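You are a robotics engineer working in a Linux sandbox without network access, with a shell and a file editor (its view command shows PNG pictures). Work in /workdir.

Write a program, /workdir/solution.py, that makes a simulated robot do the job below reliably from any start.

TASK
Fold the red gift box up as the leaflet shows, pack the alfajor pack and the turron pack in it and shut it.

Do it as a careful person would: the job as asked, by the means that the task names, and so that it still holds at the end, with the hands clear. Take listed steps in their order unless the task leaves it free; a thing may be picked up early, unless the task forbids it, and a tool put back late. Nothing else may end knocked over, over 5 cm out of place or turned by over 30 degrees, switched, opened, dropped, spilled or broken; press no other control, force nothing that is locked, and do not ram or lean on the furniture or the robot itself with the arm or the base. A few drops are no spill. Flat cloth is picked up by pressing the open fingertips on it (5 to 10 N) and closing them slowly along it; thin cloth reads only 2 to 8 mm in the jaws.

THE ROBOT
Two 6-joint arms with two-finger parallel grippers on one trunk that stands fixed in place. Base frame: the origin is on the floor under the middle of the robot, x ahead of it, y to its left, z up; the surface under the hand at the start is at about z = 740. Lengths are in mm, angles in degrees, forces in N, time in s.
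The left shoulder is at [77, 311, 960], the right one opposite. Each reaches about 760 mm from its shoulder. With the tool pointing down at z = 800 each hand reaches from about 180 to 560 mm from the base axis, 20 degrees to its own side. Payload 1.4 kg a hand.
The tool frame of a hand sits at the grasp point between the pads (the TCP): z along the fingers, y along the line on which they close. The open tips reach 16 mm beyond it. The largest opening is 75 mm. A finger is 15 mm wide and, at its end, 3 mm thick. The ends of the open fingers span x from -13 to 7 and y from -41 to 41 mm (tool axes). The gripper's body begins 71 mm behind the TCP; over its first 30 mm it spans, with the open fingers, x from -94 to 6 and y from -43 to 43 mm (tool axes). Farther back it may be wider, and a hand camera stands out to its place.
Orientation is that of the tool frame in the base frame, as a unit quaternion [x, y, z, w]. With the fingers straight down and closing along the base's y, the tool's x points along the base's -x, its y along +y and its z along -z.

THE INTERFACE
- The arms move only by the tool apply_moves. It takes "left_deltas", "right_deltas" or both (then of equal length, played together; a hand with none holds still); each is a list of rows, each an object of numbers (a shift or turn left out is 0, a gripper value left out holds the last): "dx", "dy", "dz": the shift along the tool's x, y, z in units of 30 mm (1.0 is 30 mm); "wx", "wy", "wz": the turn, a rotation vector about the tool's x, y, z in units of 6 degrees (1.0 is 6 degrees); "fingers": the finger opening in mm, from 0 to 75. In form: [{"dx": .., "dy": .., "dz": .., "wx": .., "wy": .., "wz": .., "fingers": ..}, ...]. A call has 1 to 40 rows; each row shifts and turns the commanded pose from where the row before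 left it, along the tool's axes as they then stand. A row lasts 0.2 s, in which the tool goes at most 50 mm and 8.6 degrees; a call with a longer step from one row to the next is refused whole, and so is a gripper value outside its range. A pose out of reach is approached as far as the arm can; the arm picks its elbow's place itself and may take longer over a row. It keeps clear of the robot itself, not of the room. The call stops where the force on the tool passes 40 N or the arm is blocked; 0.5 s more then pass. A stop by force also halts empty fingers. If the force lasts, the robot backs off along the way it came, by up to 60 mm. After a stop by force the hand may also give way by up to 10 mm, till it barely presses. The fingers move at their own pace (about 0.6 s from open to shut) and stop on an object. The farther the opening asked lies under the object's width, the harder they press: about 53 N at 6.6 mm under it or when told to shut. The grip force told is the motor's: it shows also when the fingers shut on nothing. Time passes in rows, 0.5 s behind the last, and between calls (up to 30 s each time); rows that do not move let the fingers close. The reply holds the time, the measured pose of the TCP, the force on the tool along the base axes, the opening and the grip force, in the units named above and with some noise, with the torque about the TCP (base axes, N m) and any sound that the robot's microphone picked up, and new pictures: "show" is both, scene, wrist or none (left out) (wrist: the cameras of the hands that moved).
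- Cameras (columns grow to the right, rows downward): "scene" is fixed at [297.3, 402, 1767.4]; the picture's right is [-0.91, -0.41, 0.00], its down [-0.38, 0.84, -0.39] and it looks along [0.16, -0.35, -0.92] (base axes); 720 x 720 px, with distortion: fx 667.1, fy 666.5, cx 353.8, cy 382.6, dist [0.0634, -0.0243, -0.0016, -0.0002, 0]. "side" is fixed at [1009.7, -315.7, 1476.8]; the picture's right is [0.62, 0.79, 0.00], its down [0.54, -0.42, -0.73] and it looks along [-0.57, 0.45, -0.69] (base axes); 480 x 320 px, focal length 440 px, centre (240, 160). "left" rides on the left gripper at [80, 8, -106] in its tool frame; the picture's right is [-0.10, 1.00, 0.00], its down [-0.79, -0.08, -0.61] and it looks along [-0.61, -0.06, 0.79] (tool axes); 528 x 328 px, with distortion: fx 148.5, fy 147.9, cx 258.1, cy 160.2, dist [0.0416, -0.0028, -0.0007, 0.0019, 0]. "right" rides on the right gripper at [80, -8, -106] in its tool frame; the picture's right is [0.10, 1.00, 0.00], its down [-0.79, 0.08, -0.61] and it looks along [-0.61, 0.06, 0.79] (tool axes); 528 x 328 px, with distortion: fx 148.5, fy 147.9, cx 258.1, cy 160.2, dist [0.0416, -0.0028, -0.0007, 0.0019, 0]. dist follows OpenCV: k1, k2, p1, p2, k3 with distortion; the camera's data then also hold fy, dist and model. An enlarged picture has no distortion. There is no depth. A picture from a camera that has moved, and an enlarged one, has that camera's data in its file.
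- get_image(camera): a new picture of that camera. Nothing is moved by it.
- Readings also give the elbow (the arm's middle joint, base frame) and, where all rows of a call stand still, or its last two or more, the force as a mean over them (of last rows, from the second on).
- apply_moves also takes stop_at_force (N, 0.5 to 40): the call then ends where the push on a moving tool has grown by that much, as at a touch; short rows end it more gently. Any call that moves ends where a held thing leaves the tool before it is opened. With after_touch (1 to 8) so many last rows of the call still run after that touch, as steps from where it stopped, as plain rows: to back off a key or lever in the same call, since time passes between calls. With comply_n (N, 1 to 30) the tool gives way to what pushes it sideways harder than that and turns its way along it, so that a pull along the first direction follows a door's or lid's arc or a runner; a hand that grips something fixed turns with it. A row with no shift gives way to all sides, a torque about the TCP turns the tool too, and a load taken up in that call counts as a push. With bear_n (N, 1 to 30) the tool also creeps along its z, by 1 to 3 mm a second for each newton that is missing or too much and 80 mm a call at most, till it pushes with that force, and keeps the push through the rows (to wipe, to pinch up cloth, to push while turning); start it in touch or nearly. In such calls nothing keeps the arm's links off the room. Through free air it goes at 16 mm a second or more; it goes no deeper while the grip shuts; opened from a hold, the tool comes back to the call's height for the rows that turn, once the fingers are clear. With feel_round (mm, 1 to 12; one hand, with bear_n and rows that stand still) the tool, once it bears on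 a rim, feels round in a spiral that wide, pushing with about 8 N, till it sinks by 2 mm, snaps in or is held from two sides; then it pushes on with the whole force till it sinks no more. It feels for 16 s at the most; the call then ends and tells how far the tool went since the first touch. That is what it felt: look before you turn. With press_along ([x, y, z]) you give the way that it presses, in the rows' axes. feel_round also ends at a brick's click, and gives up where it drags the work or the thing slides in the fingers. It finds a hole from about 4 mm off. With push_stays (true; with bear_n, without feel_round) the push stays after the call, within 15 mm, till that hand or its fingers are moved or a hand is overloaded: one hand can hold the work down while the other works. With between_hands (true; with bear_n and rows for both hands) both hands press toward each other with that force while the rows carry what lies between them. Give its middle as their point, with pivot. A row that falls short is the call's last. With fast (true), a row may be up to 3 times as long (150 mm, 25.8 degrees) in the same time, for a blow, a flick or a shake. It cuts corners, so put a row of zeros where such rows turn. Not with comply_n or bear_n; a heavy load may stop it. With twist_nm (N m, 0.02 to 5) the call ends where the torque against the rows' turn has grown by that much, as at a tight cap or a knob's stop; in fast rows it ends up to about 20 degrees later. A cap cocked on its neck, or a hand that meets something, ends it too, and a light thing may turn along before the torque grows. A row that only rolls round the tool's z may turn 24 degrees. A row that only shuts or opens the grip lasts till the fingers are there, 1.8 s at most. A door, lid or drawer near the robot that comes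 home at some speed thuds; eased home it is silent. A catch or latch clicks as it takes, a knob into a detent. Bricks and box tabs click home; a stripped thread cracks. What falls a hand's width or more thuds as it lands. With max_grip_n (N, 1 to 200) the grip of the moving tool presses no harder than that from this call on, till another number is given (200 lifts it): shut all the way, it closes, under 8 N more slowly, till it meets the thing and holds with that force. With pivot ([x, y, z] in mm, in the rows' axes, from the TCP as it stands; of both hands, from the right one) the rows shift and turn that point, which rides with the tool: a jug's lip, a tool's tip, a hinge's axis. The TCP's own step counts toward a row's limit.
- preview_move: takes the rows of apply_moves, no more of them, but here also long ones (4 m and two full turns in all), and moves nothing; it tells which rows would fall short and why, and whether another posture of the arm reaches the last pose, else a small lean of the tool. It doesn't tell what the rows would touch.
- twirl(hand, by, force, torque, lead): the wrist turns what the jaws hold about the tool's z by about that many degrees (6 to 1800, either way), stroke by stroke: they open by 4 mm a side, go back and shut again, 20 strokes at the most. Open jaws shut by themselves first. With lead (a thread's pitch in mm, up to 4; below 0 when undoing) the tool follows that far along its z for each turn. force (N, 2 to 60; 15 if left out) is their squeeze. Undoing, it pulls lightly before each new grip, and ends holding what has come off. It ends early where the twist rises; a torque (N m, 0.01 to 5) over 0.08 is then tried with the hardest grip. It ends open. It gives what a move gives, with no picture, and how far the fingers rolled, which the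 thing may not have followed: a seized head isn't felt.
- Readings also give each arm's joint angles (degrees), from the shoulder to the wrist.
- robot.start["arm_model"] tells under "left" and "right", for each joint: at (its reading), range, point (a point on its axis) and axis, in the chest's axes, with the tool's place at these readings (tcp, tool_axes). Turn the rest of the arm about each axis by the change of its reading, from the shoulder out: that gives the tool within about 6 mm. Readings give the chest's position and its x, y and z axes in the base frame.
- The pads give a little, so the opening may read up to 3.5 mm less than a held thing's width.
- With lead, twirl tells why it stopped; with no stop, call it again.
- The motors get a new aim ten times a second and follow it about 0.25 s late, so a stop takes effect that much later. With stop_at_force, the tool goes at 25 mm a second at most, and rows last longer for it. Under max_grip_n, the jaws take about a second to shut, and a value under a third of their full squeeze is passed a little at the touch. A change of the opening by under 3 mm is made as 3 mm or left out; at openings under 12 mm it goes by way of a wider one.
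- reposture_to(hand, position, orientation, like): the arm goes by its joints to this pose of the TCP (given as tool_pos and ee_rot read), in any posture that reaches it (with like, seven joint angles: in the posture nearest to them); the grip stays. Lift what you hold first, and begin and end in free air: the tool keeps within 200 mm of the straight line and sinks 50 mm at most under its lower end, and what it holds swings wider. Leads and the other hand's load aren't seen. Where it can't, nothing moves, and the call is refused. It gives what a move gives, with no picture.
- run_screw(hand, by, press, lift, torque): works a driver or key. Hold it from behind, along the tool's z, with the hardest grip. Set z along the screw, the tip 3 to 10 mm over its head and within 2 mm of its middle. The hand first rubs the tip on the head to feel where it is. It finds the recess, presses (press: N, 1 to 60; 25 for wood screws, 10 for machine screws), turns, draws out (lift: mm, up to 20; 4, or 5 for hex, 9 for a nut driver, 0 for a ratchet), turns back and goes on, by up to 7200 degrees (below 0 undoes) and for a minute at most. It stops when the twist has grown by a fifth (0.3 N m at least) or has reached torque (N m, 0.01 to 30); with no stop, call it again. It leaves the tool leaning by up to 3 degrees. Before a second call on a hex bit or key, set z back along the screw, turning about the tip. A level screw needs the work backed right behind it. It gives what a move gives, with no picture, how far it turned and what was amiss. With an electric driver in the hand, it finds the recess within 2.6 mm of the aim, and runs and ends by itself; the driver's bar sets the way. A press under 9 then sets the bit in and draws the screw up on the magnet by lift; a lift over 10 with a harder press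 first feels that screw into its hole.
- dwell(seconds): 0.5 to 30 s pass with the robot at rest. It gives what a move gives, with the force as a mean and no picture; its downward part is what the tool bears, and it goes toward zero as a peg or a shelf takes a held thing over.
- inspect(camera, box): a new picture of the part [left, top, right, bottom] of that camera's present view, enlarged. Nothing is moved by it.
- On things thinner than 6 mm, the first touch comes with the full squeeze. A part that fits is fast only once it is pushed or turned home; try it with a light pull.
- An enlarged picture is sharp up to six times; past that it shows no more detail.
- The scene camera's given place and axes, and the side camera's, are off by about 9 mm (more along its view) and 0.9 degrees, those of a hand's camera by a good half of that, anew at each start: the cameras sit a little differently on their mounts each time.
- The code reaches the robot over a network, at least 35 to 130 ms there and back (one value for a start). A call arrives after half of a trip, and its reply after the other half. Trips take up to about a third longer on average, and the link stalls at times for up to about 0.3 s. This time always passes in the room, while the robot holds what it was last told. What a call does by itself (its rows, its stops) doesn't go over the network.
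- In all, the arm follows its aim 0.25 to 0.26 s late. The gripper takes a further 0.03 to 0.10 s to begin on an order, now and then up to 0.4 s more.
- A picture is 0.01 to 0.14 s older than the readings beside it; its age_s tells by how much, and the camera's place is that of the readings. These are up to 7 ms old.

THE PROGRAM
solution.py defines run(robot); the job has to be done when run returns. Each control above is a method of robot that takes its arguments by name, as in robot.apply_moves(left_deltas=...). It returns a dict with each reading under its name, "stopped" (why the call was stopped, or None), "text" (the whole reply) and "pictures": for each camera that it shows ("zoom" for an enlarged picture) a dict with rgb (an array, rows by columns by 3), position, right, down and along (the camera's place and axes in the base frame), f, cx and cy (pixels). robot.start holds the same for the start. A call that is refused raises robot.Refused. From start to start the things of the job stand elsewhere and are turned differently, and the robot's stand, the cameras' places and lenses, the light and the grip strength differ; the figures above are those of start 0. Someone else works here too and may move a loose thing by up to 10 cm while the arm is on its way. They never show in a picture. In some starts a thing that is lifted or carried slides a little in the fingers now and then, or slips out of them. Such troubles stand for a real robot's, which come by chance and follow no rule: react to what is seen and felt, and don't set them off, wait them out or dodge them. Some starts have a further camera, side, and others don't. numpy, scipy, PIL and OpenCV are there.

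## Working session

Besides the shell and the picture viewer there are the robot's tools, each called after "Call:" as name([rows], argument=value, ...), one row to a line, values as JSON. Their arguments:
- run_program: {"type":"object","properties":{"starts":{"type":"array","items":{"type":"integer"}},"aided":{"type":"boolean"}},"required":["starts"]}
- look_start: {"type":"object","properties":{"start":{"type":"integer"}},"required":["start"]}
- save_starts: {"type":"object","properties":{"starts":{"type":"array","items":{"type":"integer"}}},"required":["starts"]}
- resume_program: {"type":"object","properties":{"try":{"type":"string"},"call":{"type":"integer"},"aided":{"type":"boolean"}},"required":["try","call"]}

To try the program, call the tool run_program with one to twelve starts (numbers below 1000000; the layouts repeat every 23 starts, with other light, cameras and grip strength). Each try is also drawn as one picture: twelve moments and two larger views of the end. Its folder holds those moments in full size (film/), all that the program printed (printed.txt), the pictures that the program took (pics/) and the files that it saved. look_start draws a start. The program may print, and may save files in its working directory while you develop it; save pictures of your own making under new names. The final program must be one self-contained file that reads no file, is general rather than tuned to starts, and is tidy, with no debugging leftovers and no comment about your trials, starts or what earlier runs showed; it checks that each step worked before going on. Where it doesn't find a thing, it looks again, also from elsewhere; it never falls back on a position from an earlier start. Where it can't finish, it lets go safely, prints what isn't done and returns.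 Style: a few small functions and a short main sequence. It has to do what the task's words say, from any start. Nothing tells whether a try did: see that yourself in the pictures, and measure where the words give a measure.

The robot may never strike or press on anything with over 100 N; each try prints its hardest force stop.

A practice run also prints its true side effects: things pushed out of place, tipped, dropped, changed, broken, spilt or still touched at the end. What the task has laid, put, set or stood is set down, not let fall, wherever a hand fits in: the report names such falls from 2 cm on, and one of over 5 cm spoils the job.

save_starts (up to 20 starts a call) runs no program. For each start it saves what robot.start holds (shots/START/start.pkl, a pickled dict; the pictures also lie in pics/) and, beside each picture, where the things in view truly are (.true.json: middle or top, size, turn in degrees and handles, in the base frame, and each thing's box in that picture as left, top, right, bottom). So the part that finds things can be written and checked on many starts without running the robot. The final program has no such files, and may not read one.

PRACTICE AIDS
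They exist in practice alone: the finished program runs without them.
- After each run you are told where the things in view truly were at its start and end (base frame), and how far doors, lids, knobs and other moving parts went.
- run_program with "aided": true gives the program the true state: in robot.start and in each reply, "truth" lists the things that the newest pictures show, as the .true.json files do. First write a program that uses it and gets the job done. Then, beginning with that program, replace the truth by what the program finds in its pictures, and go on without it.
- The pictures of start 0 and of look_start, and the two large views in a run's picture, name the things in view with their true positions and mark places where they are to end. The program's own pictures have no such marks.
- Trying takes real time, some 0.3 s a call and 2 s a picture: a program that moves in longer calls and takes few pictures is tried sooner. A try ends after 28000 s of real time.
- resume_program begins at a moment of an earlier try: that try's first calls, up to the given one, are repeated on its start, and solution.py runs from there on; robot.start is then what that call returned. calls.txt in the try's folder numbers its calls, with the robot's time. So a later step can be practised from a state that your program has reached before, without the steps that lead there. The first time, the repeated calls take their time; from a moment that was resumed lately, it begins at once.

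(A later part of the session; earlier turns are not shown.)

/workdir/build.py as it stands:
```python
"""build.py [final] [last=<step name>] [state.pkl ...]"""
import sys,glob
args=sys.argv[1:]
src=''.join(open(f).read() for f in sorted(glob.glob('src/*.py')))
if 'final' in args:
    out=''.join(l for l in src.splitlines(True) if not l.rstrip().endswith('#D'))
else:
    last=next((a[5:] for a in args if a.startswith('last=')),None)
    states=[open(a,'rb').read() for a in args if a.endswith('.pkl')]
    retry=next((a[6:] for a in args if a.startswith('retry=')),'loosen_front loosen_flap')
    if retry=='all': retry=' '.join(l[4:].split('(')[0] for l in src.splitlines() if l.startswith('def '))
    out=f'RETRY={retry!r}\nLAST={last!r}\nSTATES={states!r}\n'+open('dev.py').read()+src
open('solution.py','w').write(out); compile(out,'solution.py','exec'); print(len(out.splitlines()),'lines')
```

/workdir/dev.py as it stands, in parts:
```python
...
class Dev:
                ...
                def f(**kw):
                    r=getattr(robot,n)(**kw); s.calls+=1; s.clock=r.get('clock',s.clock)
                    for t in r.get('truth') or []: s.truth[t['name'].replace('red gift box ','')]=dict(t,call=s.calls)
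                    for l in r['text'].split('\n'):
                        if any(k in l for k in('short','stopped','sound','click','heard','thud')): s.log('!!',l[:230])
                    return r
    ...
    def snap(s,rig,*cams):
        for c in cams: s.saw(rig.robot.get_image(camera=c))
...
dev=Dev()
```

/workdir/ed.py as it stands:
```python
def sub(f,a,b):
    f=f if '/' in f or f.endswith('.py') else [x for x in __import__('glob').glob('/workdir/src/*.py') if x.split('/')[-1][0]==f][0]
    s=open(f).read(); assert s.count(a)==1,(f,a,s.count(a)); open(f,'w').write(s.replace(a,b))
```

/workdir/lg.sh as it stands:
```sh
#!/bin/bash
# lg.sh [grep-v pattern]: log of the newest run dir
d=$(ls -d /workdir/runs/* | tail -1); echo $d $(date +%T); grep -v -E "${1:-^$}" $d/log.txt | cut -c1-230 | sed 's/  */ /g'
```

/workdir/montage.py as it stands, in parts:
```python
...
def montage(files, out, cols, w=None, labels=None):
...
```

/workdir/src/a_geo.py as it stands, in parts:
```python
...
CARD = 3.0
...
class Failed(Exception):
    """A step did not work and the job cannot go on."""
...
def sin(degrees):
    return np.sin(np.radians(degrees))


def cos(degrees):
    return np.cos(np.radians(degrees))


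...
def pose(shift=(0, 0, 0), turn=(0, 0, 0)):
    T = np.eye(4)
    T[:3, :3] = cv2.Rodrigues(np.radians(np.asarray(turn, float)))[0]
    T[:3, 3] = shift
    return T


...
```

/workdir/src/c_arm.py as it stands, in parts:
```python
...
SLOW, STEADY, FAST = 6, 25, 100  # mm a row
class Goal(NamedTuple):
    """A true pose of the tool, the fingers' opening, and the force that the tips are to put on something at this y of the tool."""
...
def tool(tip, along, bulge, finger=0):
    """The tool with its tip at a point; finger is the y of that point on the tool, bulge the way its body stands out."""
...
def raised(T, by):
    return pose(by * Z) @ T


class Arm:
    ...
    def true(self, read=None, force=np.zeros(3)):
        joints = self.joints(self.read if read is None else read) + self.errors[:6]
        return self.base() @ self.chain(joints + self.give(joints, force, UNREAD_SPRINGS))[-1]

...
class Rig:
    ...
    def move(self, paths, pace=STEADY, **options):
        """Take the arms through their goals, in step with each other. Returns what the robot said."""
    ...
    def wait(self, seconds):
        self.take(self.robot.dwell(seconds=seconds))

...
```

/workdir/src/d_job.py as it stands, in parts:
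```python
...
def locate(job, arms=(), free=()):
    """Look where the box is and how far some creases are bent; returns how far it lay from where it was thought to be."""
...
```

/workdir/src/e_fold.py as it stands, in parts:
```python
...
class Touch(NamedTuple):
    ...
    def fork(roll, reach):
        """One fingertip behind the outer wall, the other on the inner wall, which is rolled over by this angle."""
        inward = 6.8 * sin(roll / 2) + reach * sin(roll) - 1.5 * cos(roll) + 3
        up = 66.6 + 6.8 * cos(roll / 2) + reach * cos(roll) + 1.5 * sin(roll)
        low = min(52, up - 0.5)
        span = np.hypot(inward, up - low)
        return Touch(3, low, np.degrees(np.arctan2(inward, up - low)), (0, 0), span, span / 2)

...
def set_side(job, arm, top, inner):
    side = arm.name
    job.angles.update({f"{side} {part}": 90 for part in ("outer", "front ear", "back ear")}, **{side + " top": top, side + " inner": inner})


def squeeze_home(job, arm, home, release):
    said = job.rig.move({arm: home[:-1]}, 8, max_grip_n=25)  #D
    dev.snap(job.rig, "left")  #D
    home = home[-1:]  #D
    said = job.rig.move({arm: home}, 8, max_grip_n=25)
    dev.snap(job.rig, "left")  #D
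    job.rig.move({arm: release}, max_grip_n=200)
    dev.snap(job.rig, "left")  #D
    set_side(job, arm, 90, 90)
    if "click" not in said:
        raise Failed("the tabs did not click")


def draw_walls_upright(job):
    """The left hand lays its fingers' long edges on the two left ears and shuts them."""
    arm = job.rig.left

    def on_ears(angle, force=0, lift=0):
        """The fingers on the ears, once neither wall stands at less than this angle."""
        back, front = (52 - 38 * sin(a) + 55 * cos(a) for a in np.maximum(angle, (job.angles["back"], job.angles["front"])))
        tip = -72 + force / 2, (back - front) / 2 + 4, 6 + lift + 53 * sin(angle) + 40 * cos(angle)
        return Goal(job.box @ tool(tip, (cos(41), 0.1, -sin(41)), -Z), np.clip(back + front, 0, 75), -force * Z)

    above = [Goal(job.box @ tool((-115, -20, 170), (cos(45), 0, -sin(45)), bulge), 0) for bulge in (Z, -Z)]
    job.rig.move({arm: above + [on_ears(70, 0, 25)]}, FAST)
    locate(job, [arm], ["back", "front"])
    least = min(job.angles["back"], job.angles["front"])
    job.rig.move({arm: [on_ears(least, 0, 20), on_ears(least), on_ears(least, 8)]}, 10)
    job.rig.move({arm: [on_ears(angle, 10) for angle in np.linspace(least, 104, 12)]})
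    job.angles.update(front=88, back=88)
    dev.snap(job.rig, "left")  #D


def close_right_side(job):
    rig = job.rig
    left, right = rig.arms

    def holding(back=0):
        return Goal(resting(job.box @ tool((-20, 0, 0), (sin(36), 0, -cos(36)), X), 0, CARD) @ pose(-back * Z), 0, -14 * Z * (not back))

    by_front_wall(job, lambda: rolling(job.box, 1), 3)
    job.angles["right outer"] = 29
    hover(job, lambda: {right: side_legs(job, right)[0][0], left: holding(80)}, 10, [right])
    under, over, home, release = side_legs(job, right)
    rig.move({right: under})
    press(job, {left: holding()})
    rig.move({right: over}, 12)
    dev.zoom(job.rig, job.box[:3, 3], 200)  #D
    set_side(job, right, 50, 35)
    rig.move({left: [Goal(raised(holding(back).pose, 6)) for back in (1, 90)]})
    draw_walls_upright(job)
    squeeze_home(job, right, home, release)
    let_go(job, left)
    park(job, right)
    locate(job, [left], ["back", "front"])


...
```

```bash
cd /workdir && ./lg.sh
```

```text
/workdir/runs/035_start6 22:45:27
[170 0s] === state before close_right_side call 170
[171 263s] L tip [332.2 168. 811.1] off [-0.2 0.9 0. ] F [0. 0.5 0.4] w 36.0
[172 263s] truth ([420.0, 137.0, 742.0], -78.0, 0) back=64 front=74 LBe=72 LFe=75 RBe=71 RFe=75
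[172 263s] scene fit [414.4 124.7] -79.7 [216, 216] {'back': 62, 'front': 76}
[173 263s] truth ([420.0, 137.0, 742.0], -78.0, 0) back=64 front=74 LBe=72 LFe=75 RBe=71 RFe=75
[173 263s] hand fit [412.5 122.5] -79.5 122 {'back': 63, 'front': 74}
[174 266s] L tip [337.3 135.8 779.2] off [-2.2 2.4 0.2] F [-0.7 0.2 -0.4] w 2.7
[175 269s] L tip [354.9 41.8 862.3] off [-1.5 -0.8 1.3] F [-1.4 1.7 1.3] w 2.4
[176 269s] truth ([429.0, 88.0, 824.0], -76.0, 59) back=65 front=72 LBe=72 LFe=75 RBe=72 RFe=76 Router=57 Rtop=2
[178 277s] L tip [280.9 166. 820.9] off [0. 0.3 1.1] F [1.6 0.2 0.5] w 29.6
[179 279s] R tip [ 448.3 -114.8 790.1] off [-0.4 1.3 -1.2] F [-1.1 -0.3 0. ] w 0.0
[179 279s] L tip [400.8 189.9 820.4] off [ 0.5 1.5 -0.8] F [-0.2 0.2 0.1] w 0.0
[180 279s] truth ([422.0, 133.0, 741.0], -77.0, 0) back=65 front=74 LBe=72 LFe=75 Router=28
[180 279s] scene fit [416.9 120.6] -78.9 [157, 194] {'back': 63, 'front': 75}
[181 279s] truth ([422.0, 133.0, 741.0], -77.0, 0) back=65 front=74 LBe=72 LFe=75 Router=28
[181 279s] hand fit [420.4 121.7] -78.7 167 {'back': 64, 'front': 73}
[182 282s] R tip [444.5 -44.8 761.7] off [-1.2 -0. -1. ] F [-0.9 0.1 1.3] w 0.0
[183 283s] L tip [414.9 140.5 751.6] off [-1.6 -0.9 -0.9] F [-1.6 0.1 0.6] w 0.0
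[184 285s] L tip [415.5 143.1 745.5] off [-1. 1.8 -1. ] F [-0.6 2.6 17.8] w 0.0
[184 285s] drop left 1.5
[185 292s] R tip [427. 54.3 811.5] off [0.1 5.5 5.8] F [-2.2 -0.9 2. ] w 51.3
[186 292s] truth ([422.0, 133.0, 741.0], -77.0, 0) back=65 front=72 LBe=72 LFe=75 RBe=108 RFe=108 Rinner=20 Router=95 Rtop=49
[187 293s] L tip [405.9 193.3 823.9] off [-0.2 0.1 -1.5] F [ 1.1 -0.5 0.2] w 0.0
[188 296s] L tip [410. 193.6 833.8] off [-2.1 0.1 -0.7] F [ 1.1 -0.1 0.2] w 67.0
[189 296s] truth ([423.0, 134.0, 741.0], -77.0, 0) back=65 front=72 LBe=72 LFe=75 RBe=106 RFe=106 Rinner=20 Router=94 Rtop=51
[189 296s] scene fit [417.2 121.6] -78.8 [187, 187] {'back': 62, 'front': 73}
[190 296s] truth ([423.0, 134.0, 741.0], -77.0, 0) back=65 front=72 LBe=72 LFe=75 RBe=106 RFe=106 Rinner=20 Router=94 Rtop=51
[190 296s] hand fit [419.3 123.8] -78.7 63 {'back': 64, 'front': 68}
[191 299s] L tip [410.7 191.3 813.1] off [-1.5 -0.4 2. ] F [-1.4 1.2 9.2] w 74.8
[192 302s] L tip [411.1 186.9 799.5] off [ 0.9 -3.4 11.8] F [-1. 2.1 14.2] w 3.7
[193 302s] truth ([423.0, 134.0, 741.0], -77.0, 0) back=91 front=82 LBe=89 LFe=75 RBe=90 RFe=90 Rinner=19 Rwing=-3 Router=90 Rtop=58
[194 306s] R tip [437.8 37.5 778.2] off [7.3 6.2 6.3] F [1.9 4.6 1.9] w 9.5
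[195 306s] truth ([423.0, 135.0, 741.0], -77.0, 0) back=91 front=83 LBe=90 LFe=75 RBe=90 RFe=90 Rinner=113 Router=90 Rtop=66
[196 308s] R tip [434.8 33.7 771.2] off [4.3 2.3 3.4] F [-5.3 -0.4 29.2] w 8.8
[197 308s] truth ([423.0, 135.0, 741.0], -77.0, 0) back=91 front=83 LBe=90 LFe=75 RBe=90 RFe=90 Rinner=113 Router=90 Rtop=67
[198 310s] R tip [429.5 33.9 840.8] off [-0.9 2.5 -2.9] F [ 0.2 0.3 -0.1] w 29.9
[199 310s] truth ([425.0, 134.0, 742.0], -76.0, 0) back=91 LBe=90 LFe=75 RBe=90 RFe=89 Rinner=89 Rwing=-2 Router=90 Rtop=54
[199 310s] FAILED close_right_side the tabs did not click
```

```bash
cd /workdir && ls runs/035_start6/pics/*.png | tail -12; cat montage.py; grep -n "text" -c runs/035_start6/calls.txt; tail -8 runs/035_start6/calls.txt | cut -c1-400
```

```text
runs/035_start6/pics/208_scene.png
runs/035_start6/pics/209_left.png
runs/035_start6/pics/212_zoom.png
runs/035_start6/pics/217_scene.png
runs/035_start6/pics/218_right.png
runs/035_start6/pics/223_zoom.png
runs/035_start6/pics/227_scene.png
runs/035_start6/pics/228_left.png
runs/035_start6/pics/231_left.png
runs/035_start6/pics/233_left.png
runs/035_start6/pics/235_left.png
runs/035_start6/pics/237_left.png
import sys, cv2, numpy as np
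def montage(files, out, cols, w=None, labels=None):
    ims=[cv2.imread(f) if isinstance(f,str) else f for f in files]
    if w: ims=[cv2.resize(i,(w,int(i.shape[0]*w/i.shape[1])),interpolation=cv2.INTER_AREA if w<i.shape[1] else cv2.INTER_CUBIC) for i in ims]
    H=max(i.shape[0] for i in ims); W=max(i.shape[1] for i in ims)
    rows=(len(ims)+cols-1)//cols
    M=np.zeros((rows*H,cols*W,3),np.uint8)
    for k,i in enumerate(ims):
        i=i.copy()
        if labels: cv2.putText(i,str(labels[k]),(4,16),0,0.5,(0,255,255),1)
        M[k//cols*H:k//cols*H+i.shape[0],k%cols*W:k%cols*W+i.shape[1]]=i
    cv2.imwrite(out,M)
if __name__=='__main__':
    out,cols,w=sys.argv[1],int(sys.argv[2]),int(sys.argv[3])
    montage(sys.argv[4:],out,cols,w,[f.split('/')[-1][:-4] for f in sys.argv[4:]])
0
191 302.1 s apply_moves
192 302.2 s get_image
193 305.5 s apply_moves
194 305.6 s get_image
195 307.9 s apply_moves
196 308.0 s get_image
197 309.8 s apply_moves
198 309.9 s get_image
```

```bash
cd /workdir && python3 - <<'E'
import cv2
from montage import montage
ims=[cv2.resize(cv2.imread(f'runs/035_start6/pics/{n}_left.png')[60:260,150:400],None,fx=3,fy=3,interpolation=cv2.INTER_CUBIC) for n in (231,233,235,237)]
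montage(ims,'v/m.png',2,labels=[231,233,235,237])
E
```

```text
(no output)
```

View /workdir/v/m.png

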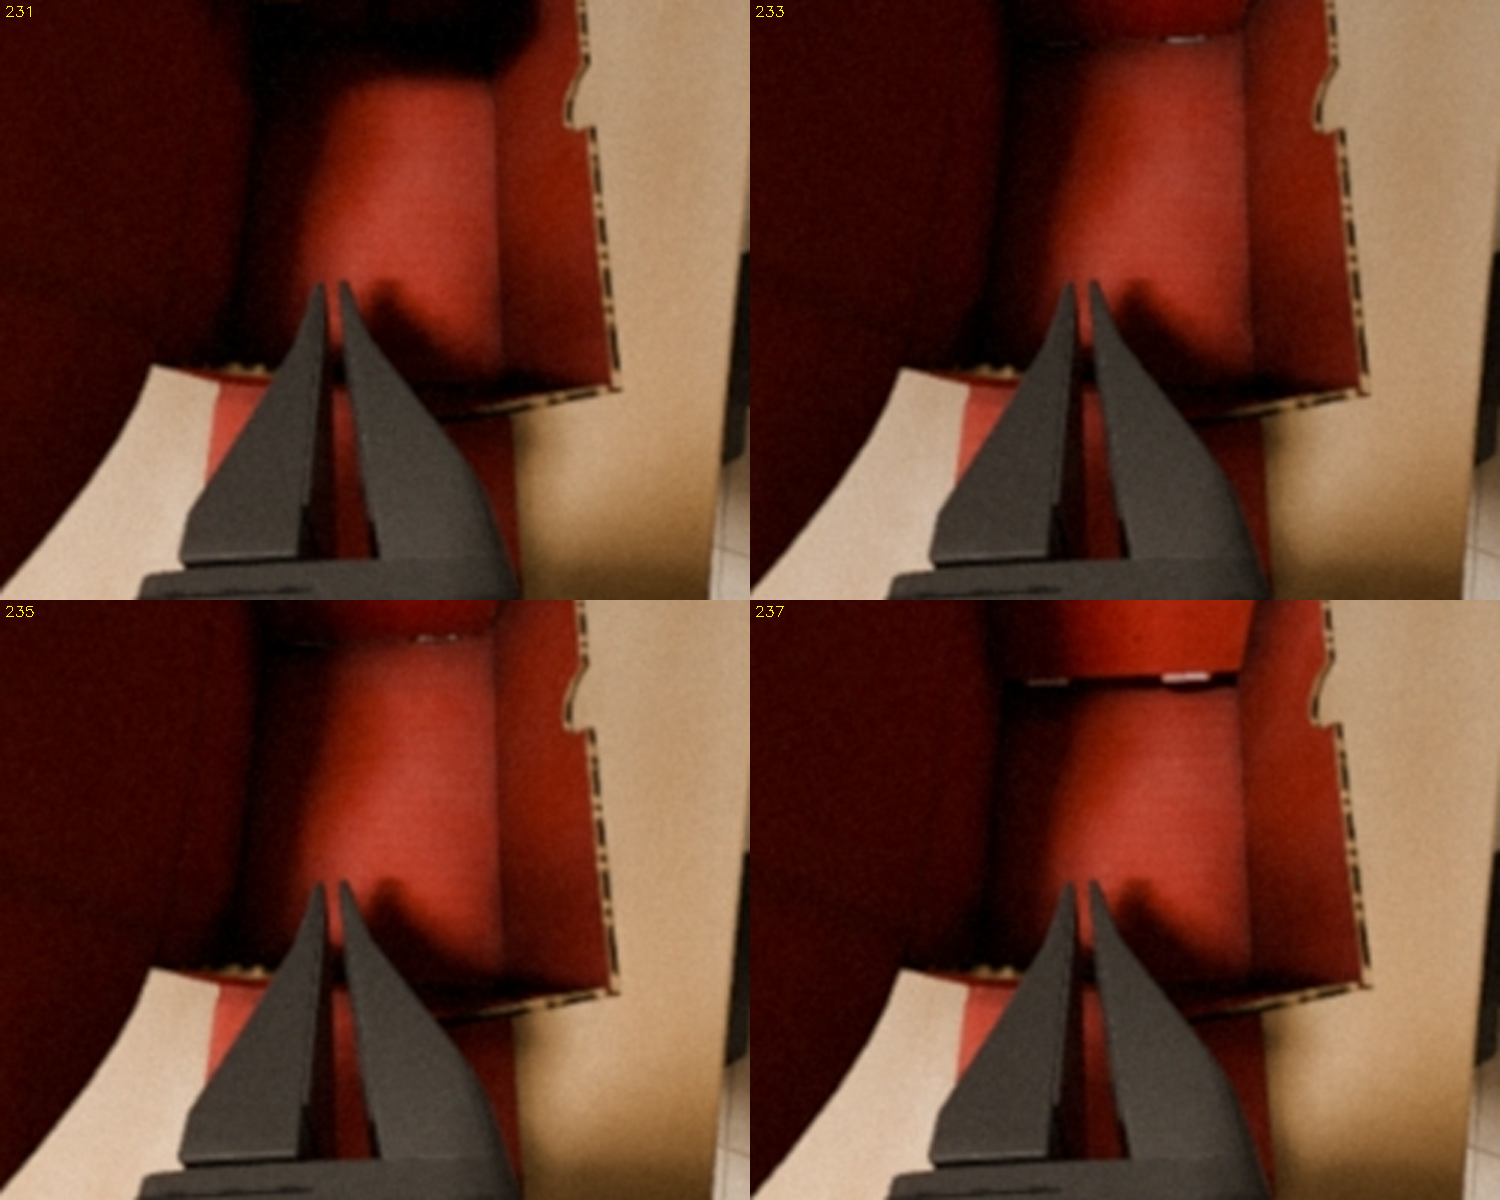

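```bash
cd /workdir && cat ed.py && python3 - <<'E'
from ed import sub
sub('e','''    home = fork(180, 38)
''','''    home = fork(180, 54)
''')
sub('e','''[*map(fork, range(105, 166, 15), (37, 36, 36, 37, 38)), home._replace(fingers=0), home._replace(fingers=0), home._replace(fingers=0, up=24, force=(0, -24))],''',
'''[*map(fork, range(105, 166, 15), (33, 30, 35, 41, 47)), home._replace(fingers=0), home._replace(fingers=0)],''')
sub('e','''    said = job.rig.move({arm: home[:-1]}, 8, max_grip_n=25)  #D
    dev.snap(job.rig, "left")  #D
    home = home[-1:]  #D
    said = job.rig.move({arm: home}, 8, max_grip_n=25)
''','''    said = ""
    for goal in home:
        said += job.rig.move({arm: [goal]}, 6, max_grip_n=25)
        dev.snap(job.rig, "left")  #D
    for grip in (6, 12, 20):
        if "click" not in said:
            up = Goal(raised(home[-1].pose, 28), 16)
            said += job.rig.move({arm: [home[-1]._replace(fingers=16), up, up._replace(fingers=0), up._replace(fingers=0)]}, max_grip_n=grip)
            job.rig.wait(1)
            dev.snap(job.rig, "left")  #D
            said += job.rig.move({arm: [home[-1]._replace(force=-1.3 * grip * Z)]}, 6)
            dev.snap(job.rig, "left")  #D
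''')
E
python3 build.py runs/028_start6/state_close_right_side.pkl
```

```text
def sub(f,a,b):
    f=f if '/' in f or f.endswith('.py') else [x for x in __import__('glob').glob('/workdir/src/*.py') if x.split('/')[-1][0]==f][0]
    s=open(f).read(); assert s.count(a)==1,(f,a,s.count(a)); open(f,'w').write(s.replace(a,b))
1147 lines
```

Call:
resume_program(try="028_start6", call=169, aided=true)

```text
start 6: the program ran to its end; ended at 334 s after 54 calls; force stops 1, the hardest at 40 N; side effects: sweet box is still touched; sweet box right inner is still touched; sweet box left back ear is still touched; picture: runs/036_start6/film.png
truly, at the start (base frame, mm): red gift box middle [442.0, 113.0, 741.0], turned -122.0 degrees; alfajor pack middle [537.0, -306.0, 758.0], turned 93.0 degrees; red gift box inside top [445.0, 111.0, 743.0], turned -122.0 degrees; turron pack middle [447.0, -311.0, 758.0], turned 93.0 degrees; red gift box left front ear middle [427.0, 260.0, 741.0], turned to -0.0 degrees (shut 90.0, open 0.0); sweets board middle [492.0, -308.0, 744.0], turned 93.0 degrees; red gift box front wall middle [365.0, 161.0, 741.0], turned to 0.0 degrees (shut 90.0, open 0.0); red gift box left inner wall middle [546.0, 281.0, 741.0], turned to 0.0 degrees (shut 90.0, open 0.0); red gift box left wall top middle [528.0, 251.0, 741.0], turned to 0.0 degrees (shut 90.0, open 0.0); red gift box left outer wall middle [509.0, 220.0, 741.0], turned to -0.0 degrees (shut 90.0, open 0.0)
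truly, at the end (base frame, mm): red gift box middle [423.0, 132.0, 741.0], turned -78.0 degrees; alfajor pack middle [537.0, -306.0, 758.0], turned 93.0 degrees; red gift box inside top [427.0, 133.0, 743.0], turned -78.0 degrees; turron pack middle [447.0, -311.0, 758.0], turned 93.0 degrees; red gift box right front ear middle [407.0, 36.0, 776.0], turned to 89.6 degrees (shut 90.0, open 0.0); red gift box right outer wall middle [444.0, 41.0, 774.0], turned to 90.0 degrees (shut 90.0, open 0.0); red gift box right inner wall middle [442.0, 49.0, 778.0], turned to 114.8 degrees (shut 90.0, open 0.0); red gift box left back ear middle [435.0, 235.0, 772.0], turned to 73.2 degrees (shut 90.0, open 0.0); red gift box right wall top middle [443.0, 44.0, 808.0], turned to 61.4 degrees (shut 90.0, open 0.0); red gift box left front ear middle [365.0, 219.0, 776.0], turned to 75.2 degrees (shut 90.0, open 0.0); red gift box right back ear middle [474.0, 51.0, 772.0], turned to 89.6 degrees (shut 90.0, open 0.0); red gift box left outer wall middle [396.0, 255.0, 742.0], turned to 0.2 degrees (shut 90.0, open 0.0); red gift box left lid wing middle [456.0, 248.0, 865.0], turned to 0.3 degrees (shut 90.0, open 0.0); red gift box back wall middle [480.0, 145.0, 774.0], turned to 91.2 degrees (shut 90.0, open 0.0); red gift box front wall middle [362.0, 119.0, 773.0], turned to 82.2 degrees (shut 90.0, open 0.0); red gift box left wall top middle [388.0, 290.0, 742.0], turned to -0.4 degrees (shut 90.0, open 0.0)
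truly, parts that move: red gift box left front ear turns from 90 (shut) to 0 (open) degrees: -0 at the start, -0 to 76.2 on the way, 75.2 at the end; red gift box front wall turns from 90 (shut) to 0 (open) degrees: 0 at the start, 0 to 82.8 on the way, 82.2 at the end; red gift box left inner wall turns from 90 (shut) to 0 (open) degrees: 0 at the start, 0 to 0.4 on the way, 0.4 at the end; red gift box left wall top turns from 90 (shut) to 0 (open) degrees: 0 at the start, -0.4 to 0 on the way, -0.4 at the end; red gift box left outer wall turns from 90 (shut) to 0 (open) degrees: -0 at the start, -0 to 1.8 on the way, 0.2 at the end; red gift box left back ear turns from 90 (shut) to 0 (open) degrees: 72.3 at the start, 72.2 to 92.8 on the way, 73.2 at the end; red gift box left lid wing turns from 90 (shut) to 0 (open) degrees: 0.3 at the start, 0.3 to 0.3 on the way, 0.3 at the end; red gift box back wall turns from 90 (shut) to 0 (open) degrees: 64.4 at the start, 63.6 to 91.4 on the way, 91.2 at the end
Stopped while close_right_side: a move was cut short: stopped in row 2 (right hand): the force on the tool passed its limit at 40 N (the readings are from after the stop); the commanded pose is now the measured one. Not done: close_right_side, close_left_side.
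```

```bash
cd /workdir && ./lg.sh | tail -n +24
```

```text
[187 294s] L tip [406.4 193.9 824.9] off [-0.2 0.6 -0.5] F [ 1.3 -0.5 0.2] w 0.0
[188 297s] L tip [410.4 194.1 834.7] off [-2.2 0.5 0.3] F [-0.6 0.5 1.1] w 66.0
[189 297s] truth ([422.0, 135.0, 741.0], -77.0, 0) back=65 front=72 LBe=72 LFe=75 RBe=106 RFe=106 Rinner=20 Router=94 Rtop=51
[189 297s] scene fit [416.9 122.3] -78.9 [182, 186] {'back': 62, 'front': 73}
[190 297s] truth ([422.0, 135.0, 741.0], -77.0, 0) back=65 front=72 LBe=72 LFe=75 RBe=106 RFe=106 Rinner=20 Router=94 Rtop=52
[190 297s] hand fit [418.5 126.4] -79.0 60 {'back': 64, 'front': 69}
[191 300s] L tip [409.8 192.7 813.2] off [-2.5 -1.7 2. ] F [-2.9 0.3 9.4] w 74.8
[192 303s] L tip [410.2 188.9 799.7] off [ 0.6 -4. 11.9] F [-0.6 0.9 14.1] w 4.1
[193 303s] truth ([422.0, 135.0, 741.0], -77.0, 0) back=91 LBe=92 LFe=75 RBe=90 RFe=90 Rinner=19 Rwing=-3 Router=90 Rtop=58
[194 304s] R tip [428.9 51.4 807.3] off [1.3 5.6 6.1] F [-1. 0.4 2.6] w 42.8
[195 304s] truth ([422.0, 135.0, 741.0], -77.0, 0) back=91 front=82 LBe=92 LFe=75 RBe=90 RFe=90 Rinner=21 Rwing=-3 Router=90 Rtop=66
[196 305s] R tip [430. 48. 803.4] off [1.8 4.7 5.8] F [-1.8 -2.2 3.5] w 36.0
[197 305s] truth ([423.0, 135.0, 741.0], -77.0, 0) back=91 front=83 LBe=92 LFe=75 RBe=90 RFe=90 Rinner=33 Rwing=-3 Router=90 Rtop=68
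[198 306s] R tip [432.6 48.7 795.9] off [4.4 5.6 7.1] F [-0.7 -2.1 4.2] w 36.4
[199 306s] truth ([423.0, 135.0, 741.0], -77.0, 0) back=91 front=83 LBe=92 LFe=75 RBe=90 RFe=90 Rinner=49 Router=90 Rtop=69
[200 308s] R tip [434.6 46. 784.3] off [6.1 4.7 7.4] F [1.7 0.4 1. ] w 32.0
[201 308s] truth ([423.0, 135.0, 741.0], -77.0, 0) back=91 front=83 LBe=92 LFe=75 RBe=90 RFe=90 Rinner=71 Router=90 Rtop=68
[202 309s] R tip [435.7 42.3 773.8] off [6.4 5. 8.1] F [0.8 0.6 2.2] w 23.5
[203 309s] truth ([423.0, 135.0, 741.0], -77.0, 0) back=91 front=83 LBe=92 LFe=75 RBe=90 RFe=90 Rinner=90 Router=90 Rtop=69
[204 310s] R tip [436. 35.3 763. ] off [5.5 3.8 7.1] F [-2.7 -0.8 4.3] w 9.2
[205 310s] truth ([423.0, 135.0, 741.0], -77.0, 0) back=91 front=83 LBe=92 LFe=75 RBe=90 RFe=90 Rinner=111 Router=90 Rtop=69
[206 311s] R tip [437.3 36.3 764.7] off [6.8 4.9 8.8] F [1.2 1. 4.6] w 9.2
[207 311s] truth ([423.0, 135.0, 741.0], -77.0, 0) back=91 front=83 LBe=92 LFe=75 RBe=90 RFe=90 Rinner=111 Router=90 Rtop=69
[208 314s] R tip [429.6 34.4 782.3] off [-0.9 3. -1.6] F [ 1.4 1.9 -0.8] w 10.5
[210 315s] truth ([422.0, 134.0, 743.0], -77.0, 1) back=91 front=82 LBe=93 LFe=75 RBe=90 RFe=90 Rinner=113 Router=90 Rtop=65
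[211 318s] R tip [432. 34.7 758. ] off [1.5 3.3 2.1] F [0.1 1.7 7.4] w 9.9
[212 318s] truth ([422.0, 134.0, 741.0], -77.0, 0) back=91 front=82 LBe=92 LFe=75 RBe=90 RFe=90 Rinner=114 Router=90 Rtop=66
[213 320s] R tip [429.4 34.1 782.2] off [-1.1 2.7 -1.7] F [ 0. 1.7 -0.1] w 9.9
[215 322s] truth ([422.0, 134.0, 743.0], -77.0, 1) back=91 front=82 LBe=92 LFe=75 RBe=90 RFe=90 Rinner=117 Router=90 Rtop=62
[216 325s] R tip [433.3 35.2 759.5] off [2.8 3.7 3.6] F [-1.6 1.3 17.4] w 9.9
[217 325s] truth ([422.0, 134.0, 741.0], -77.0, 0) back=91 front=82 LBe=91 LFe=75 RBe=90 RFe=90 Rinner=117 Router=90 Rtop=62
[218 328s] R tip [427.9 33.4 781.6] off [-2.5 2. -2.3] F [1.3 3.9 0.3] w 9.5
[220 329s] truth ([421.0, 132.0, 744.0], -78.0, 1) back=91 front=82 LBe=90 LFe=75 RBe=90 RFe=90 Rinner=119 Router=90 Rtop=61
[221 333s] R tip [428.1 29.1 757. ] off [-2.4 -2.3 1.2] F [-7. -2.4 34.2] w 9.2
[222 333s] truth ([421.0, 132.0, 741.0], -78.0, 0) back=91 front=82 LBe=88 LFe=75 RBe=90 RFe=90 Rinner=118 Router=90 Rtop=62
[223 333s] truth ([421.0, 132.0, 741.0], -78.0, 0) back=91 front=82 LBe=88 LFe=75 RBe=90 RFe=90 Rinner=118 Router=90 Rtop=62
[224 334s] !! stopped in row 2 (right hand): the force on the tool passed its limit at 40 N (the readings are from after the stop); the commanded pose is now the measured one
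[224 334s] R tip [422.7 24.5 744.2] off [ -7.8 -6.9 -99.5] F [-2.7 -2.5 10.8] w 25.8
[224 334s] FAILED close_right_side a move was cut short: stopped in row 2 (right hand): the force on the tool passed its limit at 40 N (the readings are from after the stop); the commanded pose is now the measured one
```

```bash
cd /workdir && python3 - <<'E'
import re
s=open('src/e_fold.py').read()
a=s.index('def squeeze_home'); b=s.index('def close_right_side')
s=s[:a]+'''def squeeze_home(job, arm, home, release):
    said = ""
    for goal in home:
        said += job.rig.move({arm: [goal]}, 6, max_grip_n=25)
        dev.snap(job.rig, "left")  #D
    if "click" not in said:
        said += job.rig.move({arm: [home[-1]._replace(force=-20 * Z)]}, 6)
        dev.snap(job.rig, "left")  #D
    job.rig.move({arm: release}, max_grip_n=200)
    dev.snap(job.rig, "left")  #D
    set_side(job, arm, 90, 90)
    if "click" not in said:
        raise Failed("the tabs did not click")


def draw_walls_upright(job):
    """The left hand lays its fingers' long edges on the top corners of the two left ears and draws them together."""
    arm = job.rig.left

    def on_ears(height, fingers, force=0):
        return Goal(job.box @ tool((-94, 0, height), (cos(41), 0.1, -sin(41)), -Z) @ pose((40, 0, 39)), fingers, -force * Z)

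    above = [Goal(job.box @ tool((-115, -20, 170), (cos(45), 0, -sin(45)), bulge), 0) for bulge in (Z, -Z)]
    job.rig.move({arm: above + [on_ears(90, 75)]}, FAST)
    locate(job, [arm])
    for least in (14, 36):
        job.rig.move({arm: [on_ears(80, 75), on_ears(68, 75), on_ears(68, 75, 8)]}, 10)
        dev.snap(job.rig, "left")  #D
        job.rig.move({arm: [on_ears(68 - 6 * k, 75 + k * (least - 75), 8) for k in np.linspace(0, 1, 8)]})
        dev.snap(job.rig, "left")  #D
        if least < 30:
            job.rig.move({arm: [on_ears(80, least)]}, 10)
            dev.snap(job.rig, "left")  #D
    job.angles.update(front=88, back=88)


'''+s[b:]
open('src/e_fold.py','w').write(s)
E
python3 build.py runs/028_start6/state_close_right_side.pkl
```

```text
1142 lines
```

Call:
resume_program(try="028_start6", call=169, aided=true)

```text
start 6: the program ran to its end; ended at 320 s after 48 calls; force stops 0; side effects: sweet box left front ear is still touched; sweet box left back ear is still touched; picture: runs/037_start6/film.png
truly, at the start (base frame, mm): red gift box middle [442.0, 113.0, 741.0], turned -122.0 degrees; alfajor pack middle [537.0, -306.0, 758.0], turned 93.0 degrees; red gift box inside top [445.0, 111.0, 743.0], turned -122.0 degrees; turron pack middle [447.0, -311.0, 758.0], turned 93.0 degrees; red gift box left front ear middle [427.0, 260.0, 741.0], turned to -0.0 degrees (shut 90.0, open 0.0); sweets board middle [492.0, -308.0, 744.0], turned 93.0 degrees; red gift box front wall middle [365.0, 161.0, 741.0], turned to 0.0 degrees (shut 90.0, open 0.0); red gift box left inner wall middle [546.0, 281.0, 741.0], turned to 0.0 degrees (shut 90.0, open 0.0); red gift box left wall top middle [528.0, 251.0, 741.0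], turned to 0.0 degrees (shut 90.0, open 0.0); red gift box left outer wall middle [509.0, 220.0, 741.0], turned to -0.0 degrees (shut 90.0, open 0.0)
truly, at the end (base frame, mm): red gift box middle [423.0, 133.0, 747.0], turned -77.0 degrees; alfajor pack middle [537.0, -306.0, 758.0], turned 93.0 degrees; red gift box inside top [426.0, 134.0, 748.0], turned -77.0 degrees; turron pack middle [447.0, -311.0, 758.0], turned 93.0 degrees; red gift box right inner wall middle [444.0, 37.0, 825.0], turned to 63.3 degrees (shut 90.0, open 0.0); red gift box right wall top middle [451.0, 7.0, 810.0], turned to 38.8 degrees (shut 90.0, open 0.0); red gift box left back ear middle [440.0, 239.0, 776.0], turned to 72.4 degrees (shut 90.0, open 0.0); red gift box left front ear middle [369.0, 222.0, 772.0], turned to 74.1 degrees (shut 90.0, open 0.0); red gift box right front ear middle [411.0, 39.0, 782.0], turned to 88.2 degrees (shut 90.0, open 0.0); red gift box right outer wall middle [447.0, 24.0, 779.0], turned to 53.0 degrees (shut 90.0, open 0.0); red gift box right back ear middle [481.0, 51.0, 788.0], turned to 79.0 degrees (shut 90.0, open 0.0); red gift box front wall middle [365.0, 122.0, 779.0], turned to 91.6 degrees (shut 90.0, open 0.0); red gift box back wall middle [486.0, 149.0, 779.0], turned to 79.1 degrees (shut 90.0, open 0.0); red gift box right lid wing middle [525.0, 54.0, 873.0], turned to 0.3 degrees (shut 90.0, open 0.0); red gift box left outer wall middle [395.0, 256.0, 742.0], turned to 3.4 degrees (shut 90.0, open 0.0); red gift box lid middle [502.0, 158.0, 867.0], turned to -0.7 degrees (shut 90.0, open 0.0)
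truly, parts that move: red gift box left front ear turns from 90 (shut) to 0 (open) degrees: -0 at the start, -0 to 78.1 on the way, 74.1 at the end; red gift box front wall turns from 90 (shut) to 0 (open) degrees: 0 at the start, 0 to 92.3 on the way, 91.6 at the end; red gift box left inner wall turns from 90 (shut) to 0 (open) degrees: 0 at the start, 0 to 0.4 on the way, 0.4 at the end; red gift box left wall top turns from 90 (shut) to 0 (open) degrees: 0 at the start, -0.5 to 0 on the way, -0.5 at the end; red gift box left outer wall turns from 90 (shut) to 0 (open) degrees: -0 at the start, -0 to 3.4 on the way, 3.4 at the end; red gift box left back ear turns from 90 (shut) to 0 (open) degrees: 72.3 at the start, 72.2 to 72.7 on the way, 72.4 at the end; red gift box left lid wing turns from 90 (shut) to 0 (open) degrees: 0.3 at the start, 0.3 to 0.3 on the way, 0.3 at the end; red gift box back wall turns from 90 (shut) to 0 (open) degrees: 64.4 at the start, 64.4 to 82.5 on the way, 79.1 at the end
Stopped while close_right_side: the tabs did not click. Not done: close_right_side, close_left_side.
```

```bash
cd /workdir && ./lg.sh | tail -n +24
```

```text
[187 294s] L tip [404.4 196.4 824.4] off [-0.6 0.8 -0.9] F [ 0. 0.6 -1.1] w 0.0
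[188 297s] L tip [416.6 164.6 835.9] off [-2.2 1.1 1.1] F [-0.5 -0.2 0.4] w 75.1
[189 297s] truth ([422.0, 135.0, 741.0], -77.0, 0) back=65 front=71 LBe=72 LFe=75 RBe=107 RFe=108 Rinner=20 Router=95 Rtop=51
[189 297s] scene fit [418.8 121.4] -78.3 [118, 118] {}
[190 297s] truth ([422.0, 135.0, 741.0], -77.0, 0) back=65 front=71 LBe=72 LFe=75 RBe=107 RFe=108 Rinner=20 Router=95 Rtop=51
[190 297s] hand fit [414.8 123.3] -79.1 51 {}
[191 299s] L tip [414.4 162.1 816.7] off [-0.2 -0.7 3.8] F [-1.2 2.6 13.7] w 74.8
[192 299s] truth ([422.0, 135.0, 741.0], -77.0, 0) back=65 front=71 LBe=72 LFe=78 RBe=107 RFe=107 Rinner=20 Router=94 Rtop=51
[193 302s] L tip [414.3 165.2 804.8] off [-0.3 2.4 -2. ] F [1.2 1.1 8.3] w 13.9
[194 302s] truth ([422.0, 135.0, 741.0], -77.0, 0) back=75 front=92 LBe=72 LFe=72 RBe=97 RFe=90 Rinner=20 Router=90 Rtop=58
[195 303s] L tip [413.1 163.9 823.5] off [-1.5 1.1 -1.3] F [-0.4 0.1 -0.1] w 13.9
[196 303s] truth ([422.0, 135.0, 741.0], -77.0, 0) back=75 front=87 LBe=72 LFe=71 RBe=97 RFe=90 Rinner=20 Router=90 Rtop=58
[197 306s] L tip [413.9 163.3 813.2] off [-0.7 0.5 0.4] F [-0.4 0. 8.4] w 74.8
[198 306s] truth ([422.0, 136.0, 741.0], -77.0, 0) back=75 front=83 LBe=73 LFe=71 RBe=97 RFe=90 Rinner=19 Router=90 Rtop=59
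[199 308s] L tip [413.4 164.2 808.7] off [-1.2 1.5 1.9] F [ 0.5 1.7 10.7] w 36.0
[200 308s] truth ([422.0, 136.0, 741.0], -77.0, 0) back=80 front=92 LBe=72 LFe=70 RBe=93 RFe=90 Rinner=19 Router=90 Rtop=59
[201 309s] R tip [428.2 51.7 805.8] off [2.3 3.6 4.6] F [-1.4 -1.4 2.6] w 43.5
[202 309s] truth ([422.0, 136.0, 741.0], -77.0, 0) back=81 front=92 LBe=72 LFe=71 RBe=94 RFe=90 Rinner=23 Router=90 Rtop=66
[203 310s] R tip [429.8 49.3 803.4] off [3.4 3.7 5.7] F [-1.8 -1.2 4.2] w 36.0
[204 310s] truth ([423.0, 136.0, 741.0], -77.0, 0) back=81 front=91 LBe=72 LFe=72 RBe=94 RFe=90 Rinner=33 Router=90 Rtop=69
[205 312s] R tip [431.2 49.5 795.2] off [4.8 4.2 6.4] F [-1.6 -1.6 3.5] w 36.0
[206 312s] truth ([423.0, 136.0, 741.0], -77.0, 0) back=81 front=91 LBe=72 LFe=72 RBe=94 RFe=90 Rinner=49 Router=90 Rtop=70
[207 313s] R tip [434.1 47.7 784.9] off [7.3 4.2 8. ] F [ 0. -0.4 4. ] w 31.3
[208 313s] truth ([423.0, 136.0, 741.0], -77.0, 0) back=81 front=91 LBe=72 LFe=72 RBe=93 RFe=90 Rinner=70 Router=90 Rtop=70
[209 314s] R tip [436.3 43.4 775.4] off [8.8 3.9 9.7] F [ 0.4 -0.8 5.4] w 21.4
[210 314s] truth ([423.0, 136.0, 741.0], -77.0, 0) back=81 front=91 LBe=72 LFe=72 RBe=92 RFe=90 Rinner=94 Router=90 Rtop=67
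[211 315s] R tip [439. 37.9 768.7] off [10.3 4.3 12.9] F [-5. -3.6 12.7] w 10.5
[212 315s] truth ([423.0, 136.0, 741.0], -77.0, 0) back=81 front=91 LBe=72 LFe=72 RBe=90 RFe=90 Rinner=110 Router=90 Rtop=68
[213 316s] R tip [440. 38.3 769.7] off [11.3 4.7 13.8] F [-1.7 -0.4 11.2] w 9.2
[214 316s] truth ([423.0, 136.0, 741.0], -77.0, 0) back=82 front=91 LBe=72 LFe=72 RBe=90 RFe=90 Rinner=112 Router=90 Rtop=68
[215 318s] R tip [437. 36.2 763.6] off [8.2 2.6 7.7] F [-4.1 1.2 27.6] w 8.8
[216 318s] truth ([423.0, 136.0, 741.0], -77.0, 0) back=82 front=91 LBe=72 LFe=73 RBe=90 RFe=90 Rinner=112 Router=90 Rtop=68
[217 320s] R tip [426.1 34.6 839.1] off [-2.6 1. -4.7] F [-1.1 -0.6 -0.1] w 29.9
[218 320s] truth ([423.0, 133.0, 747.0], -77.0, 3) back=79 front=92 LBe=72 LFe=74 Louter=3 RBe=79 RFe=88 Rinner=63 Router=53 Rtop=39
[218 320s] FAILED close_right_side the tabs did not click
```

```bash
cd /workdir && ls runs/037_start6/pics/*left.png | tr '\n' ' '; python3 - <<'E'
import cv2,glob
from montage import montage
fs=sorted(glob.glob('runs/037_start6/pics/*left.png'))[1:7]
ims=[cv2.resize(cv2.imread(f)[80:328,110:440],None,fx=2,fy=2,interpolation=cv2.INTER_CUBIC) for f in fs]
ims=[cv2.LUT(i,(255*(__import__('numpy').arange(256)/255)**0.6).astype('uint8')) for i in ims]
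montage(ims,'v/m.png',3,labels=[f[-12:] for f in fs])
E
```

```text
runs/037_start6/pics/209_left.png runs/037_start6/pics/228_left.png runs/037_start6/pics/230_left.png runs/037_start6/pics/232_left.png runs/037_start6/pics/234_left.png runs/037_start6/pics/236_left.png runs/037_start6/pics/238_left.png runs/037_start6/pics/240_left.png runs/037_start6/pics/242_left.png runs/037_start6/pics/244_left.png runs/037_start6/pics/247_left.png runs/037_start6/pics/249_left.png runs/037_start6/pics/251_left.png runs/037_start6/pics/253_left.png runs/037_start6/pics/255_left.png runs/037_start6/pics/257_left.png 
```

View /workdir/v/m.png

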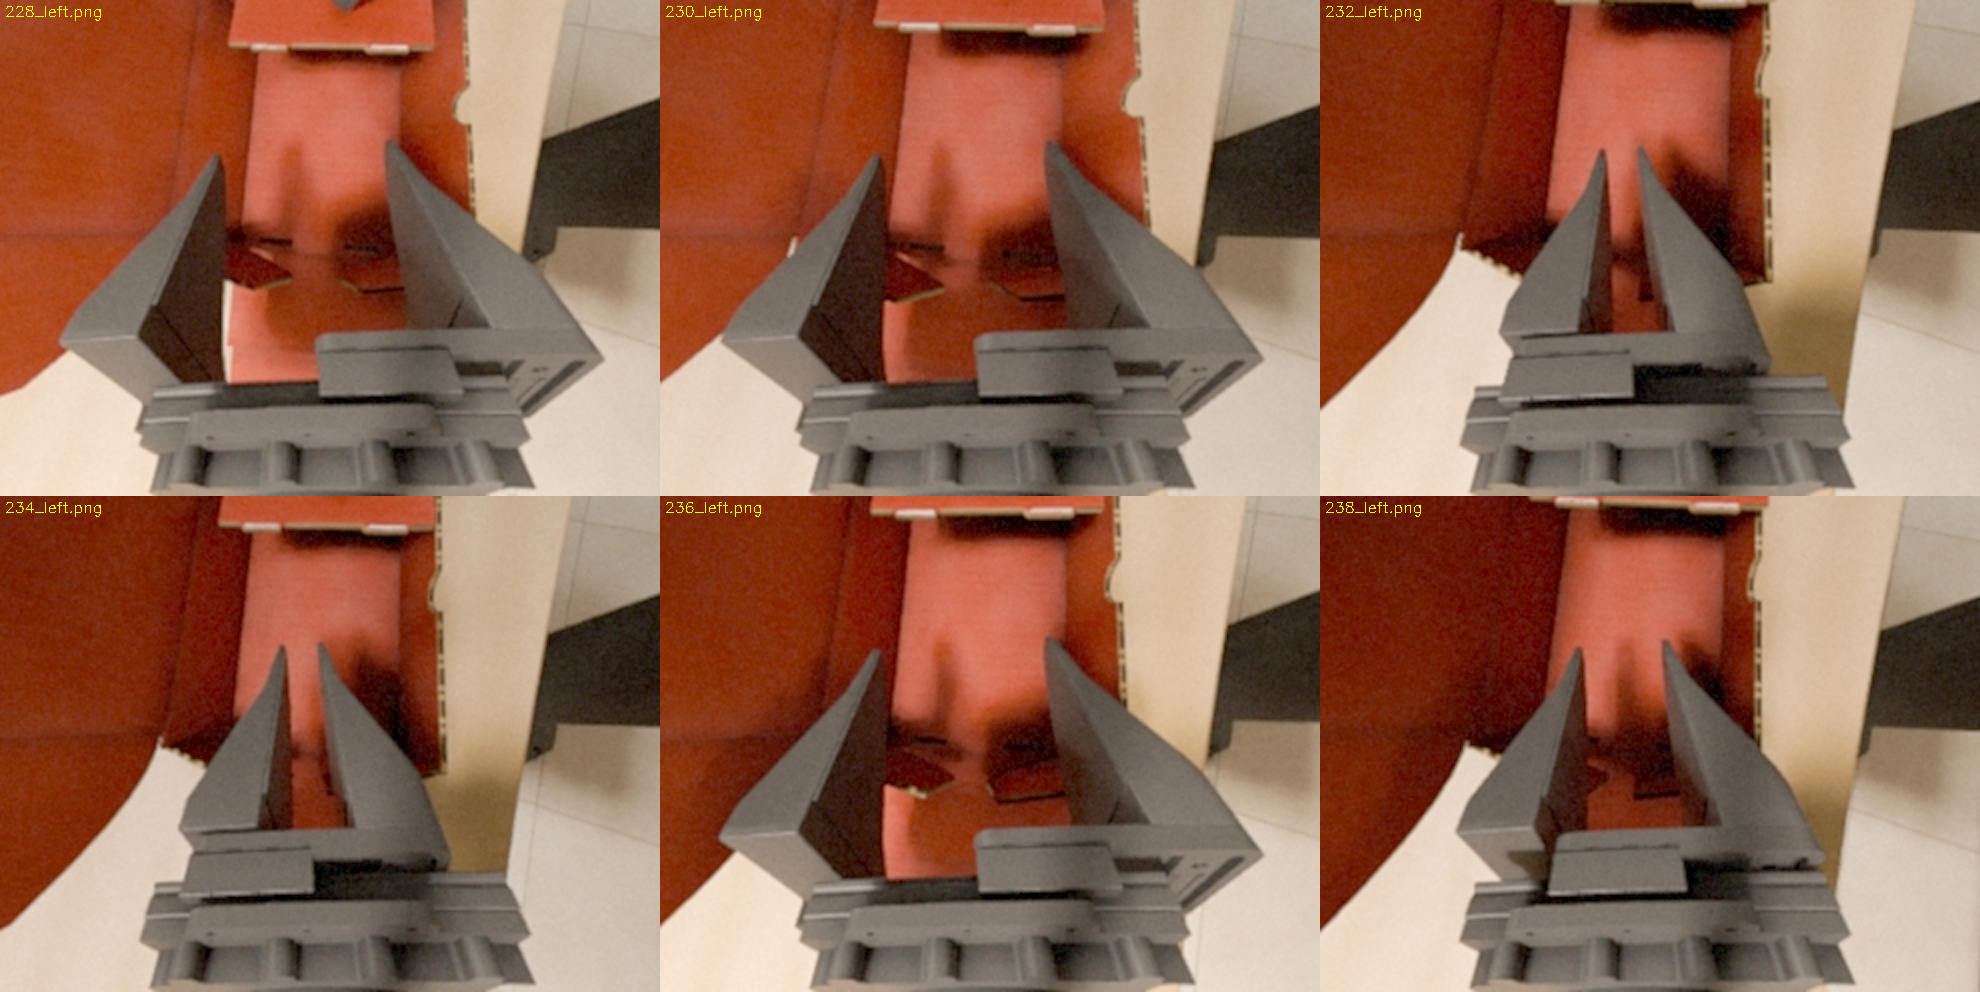

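```bash
cd /workdir && python3 - <<'E'
s=open('src/e_fold.py').read()
a=s.index('def draw_walls_upright'); b=s.index('def close_right_side')
s=s[:a]+'''def draw_walls_upright(job):
    """The left hand lays a finger's long edge on the top corner of each left ear and draws it in; it keeps hold of the back one."""
    arm = job.rig.left

    def on_ear(wall, angle, lift=0, force=0):
        side = 1 if wall == "back" else -1
        corner = -94, side * (43 + 60.7 * cos(angle) - 30.3 * sin(angle)), CARD / 2 + 60.7 * sin(angle) + 30.3 * cos(angle) + lift
        return Goal(job.box @ tool(corner, (cos(41), 0.1, -sin(41)), -Z) @ pose((40, 0, 39)), 20, -force * Z)

    above = [Goal(job.box @ tool((-115, -20, 170), (cos(45), 0, -sin(45)), bulge), 20) for bulge in (Z, -Z)]
    job.rig.move({arm: above + [on_ear("front", 80, 25)]}, FAST)
    for wall in ("front", "back"):
        start = job.angles[wall]
        job.rig.move({arm: [Goal(raised(arm.true(), 12)), on_ear(wall, start, 14), on_ear(wall, start), on_ear(wall, start, 0, 10)]}, 12)
        dev.snap(job.rig, "left")  #D
        job.rig.move({arm: [on_ear(wall, angle, 0, 10) for angle in np.linspace(start, 96, 7)]})
        dev.snap(job.rig, "left")  #D
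        job.angles[wall] = 88


'''+s[b:]
open('src/e_fold.py','w').write(s)
E
python3 build.py runs/028_start6/state_close_right_side.pkl
```

```text
1141 lines
```

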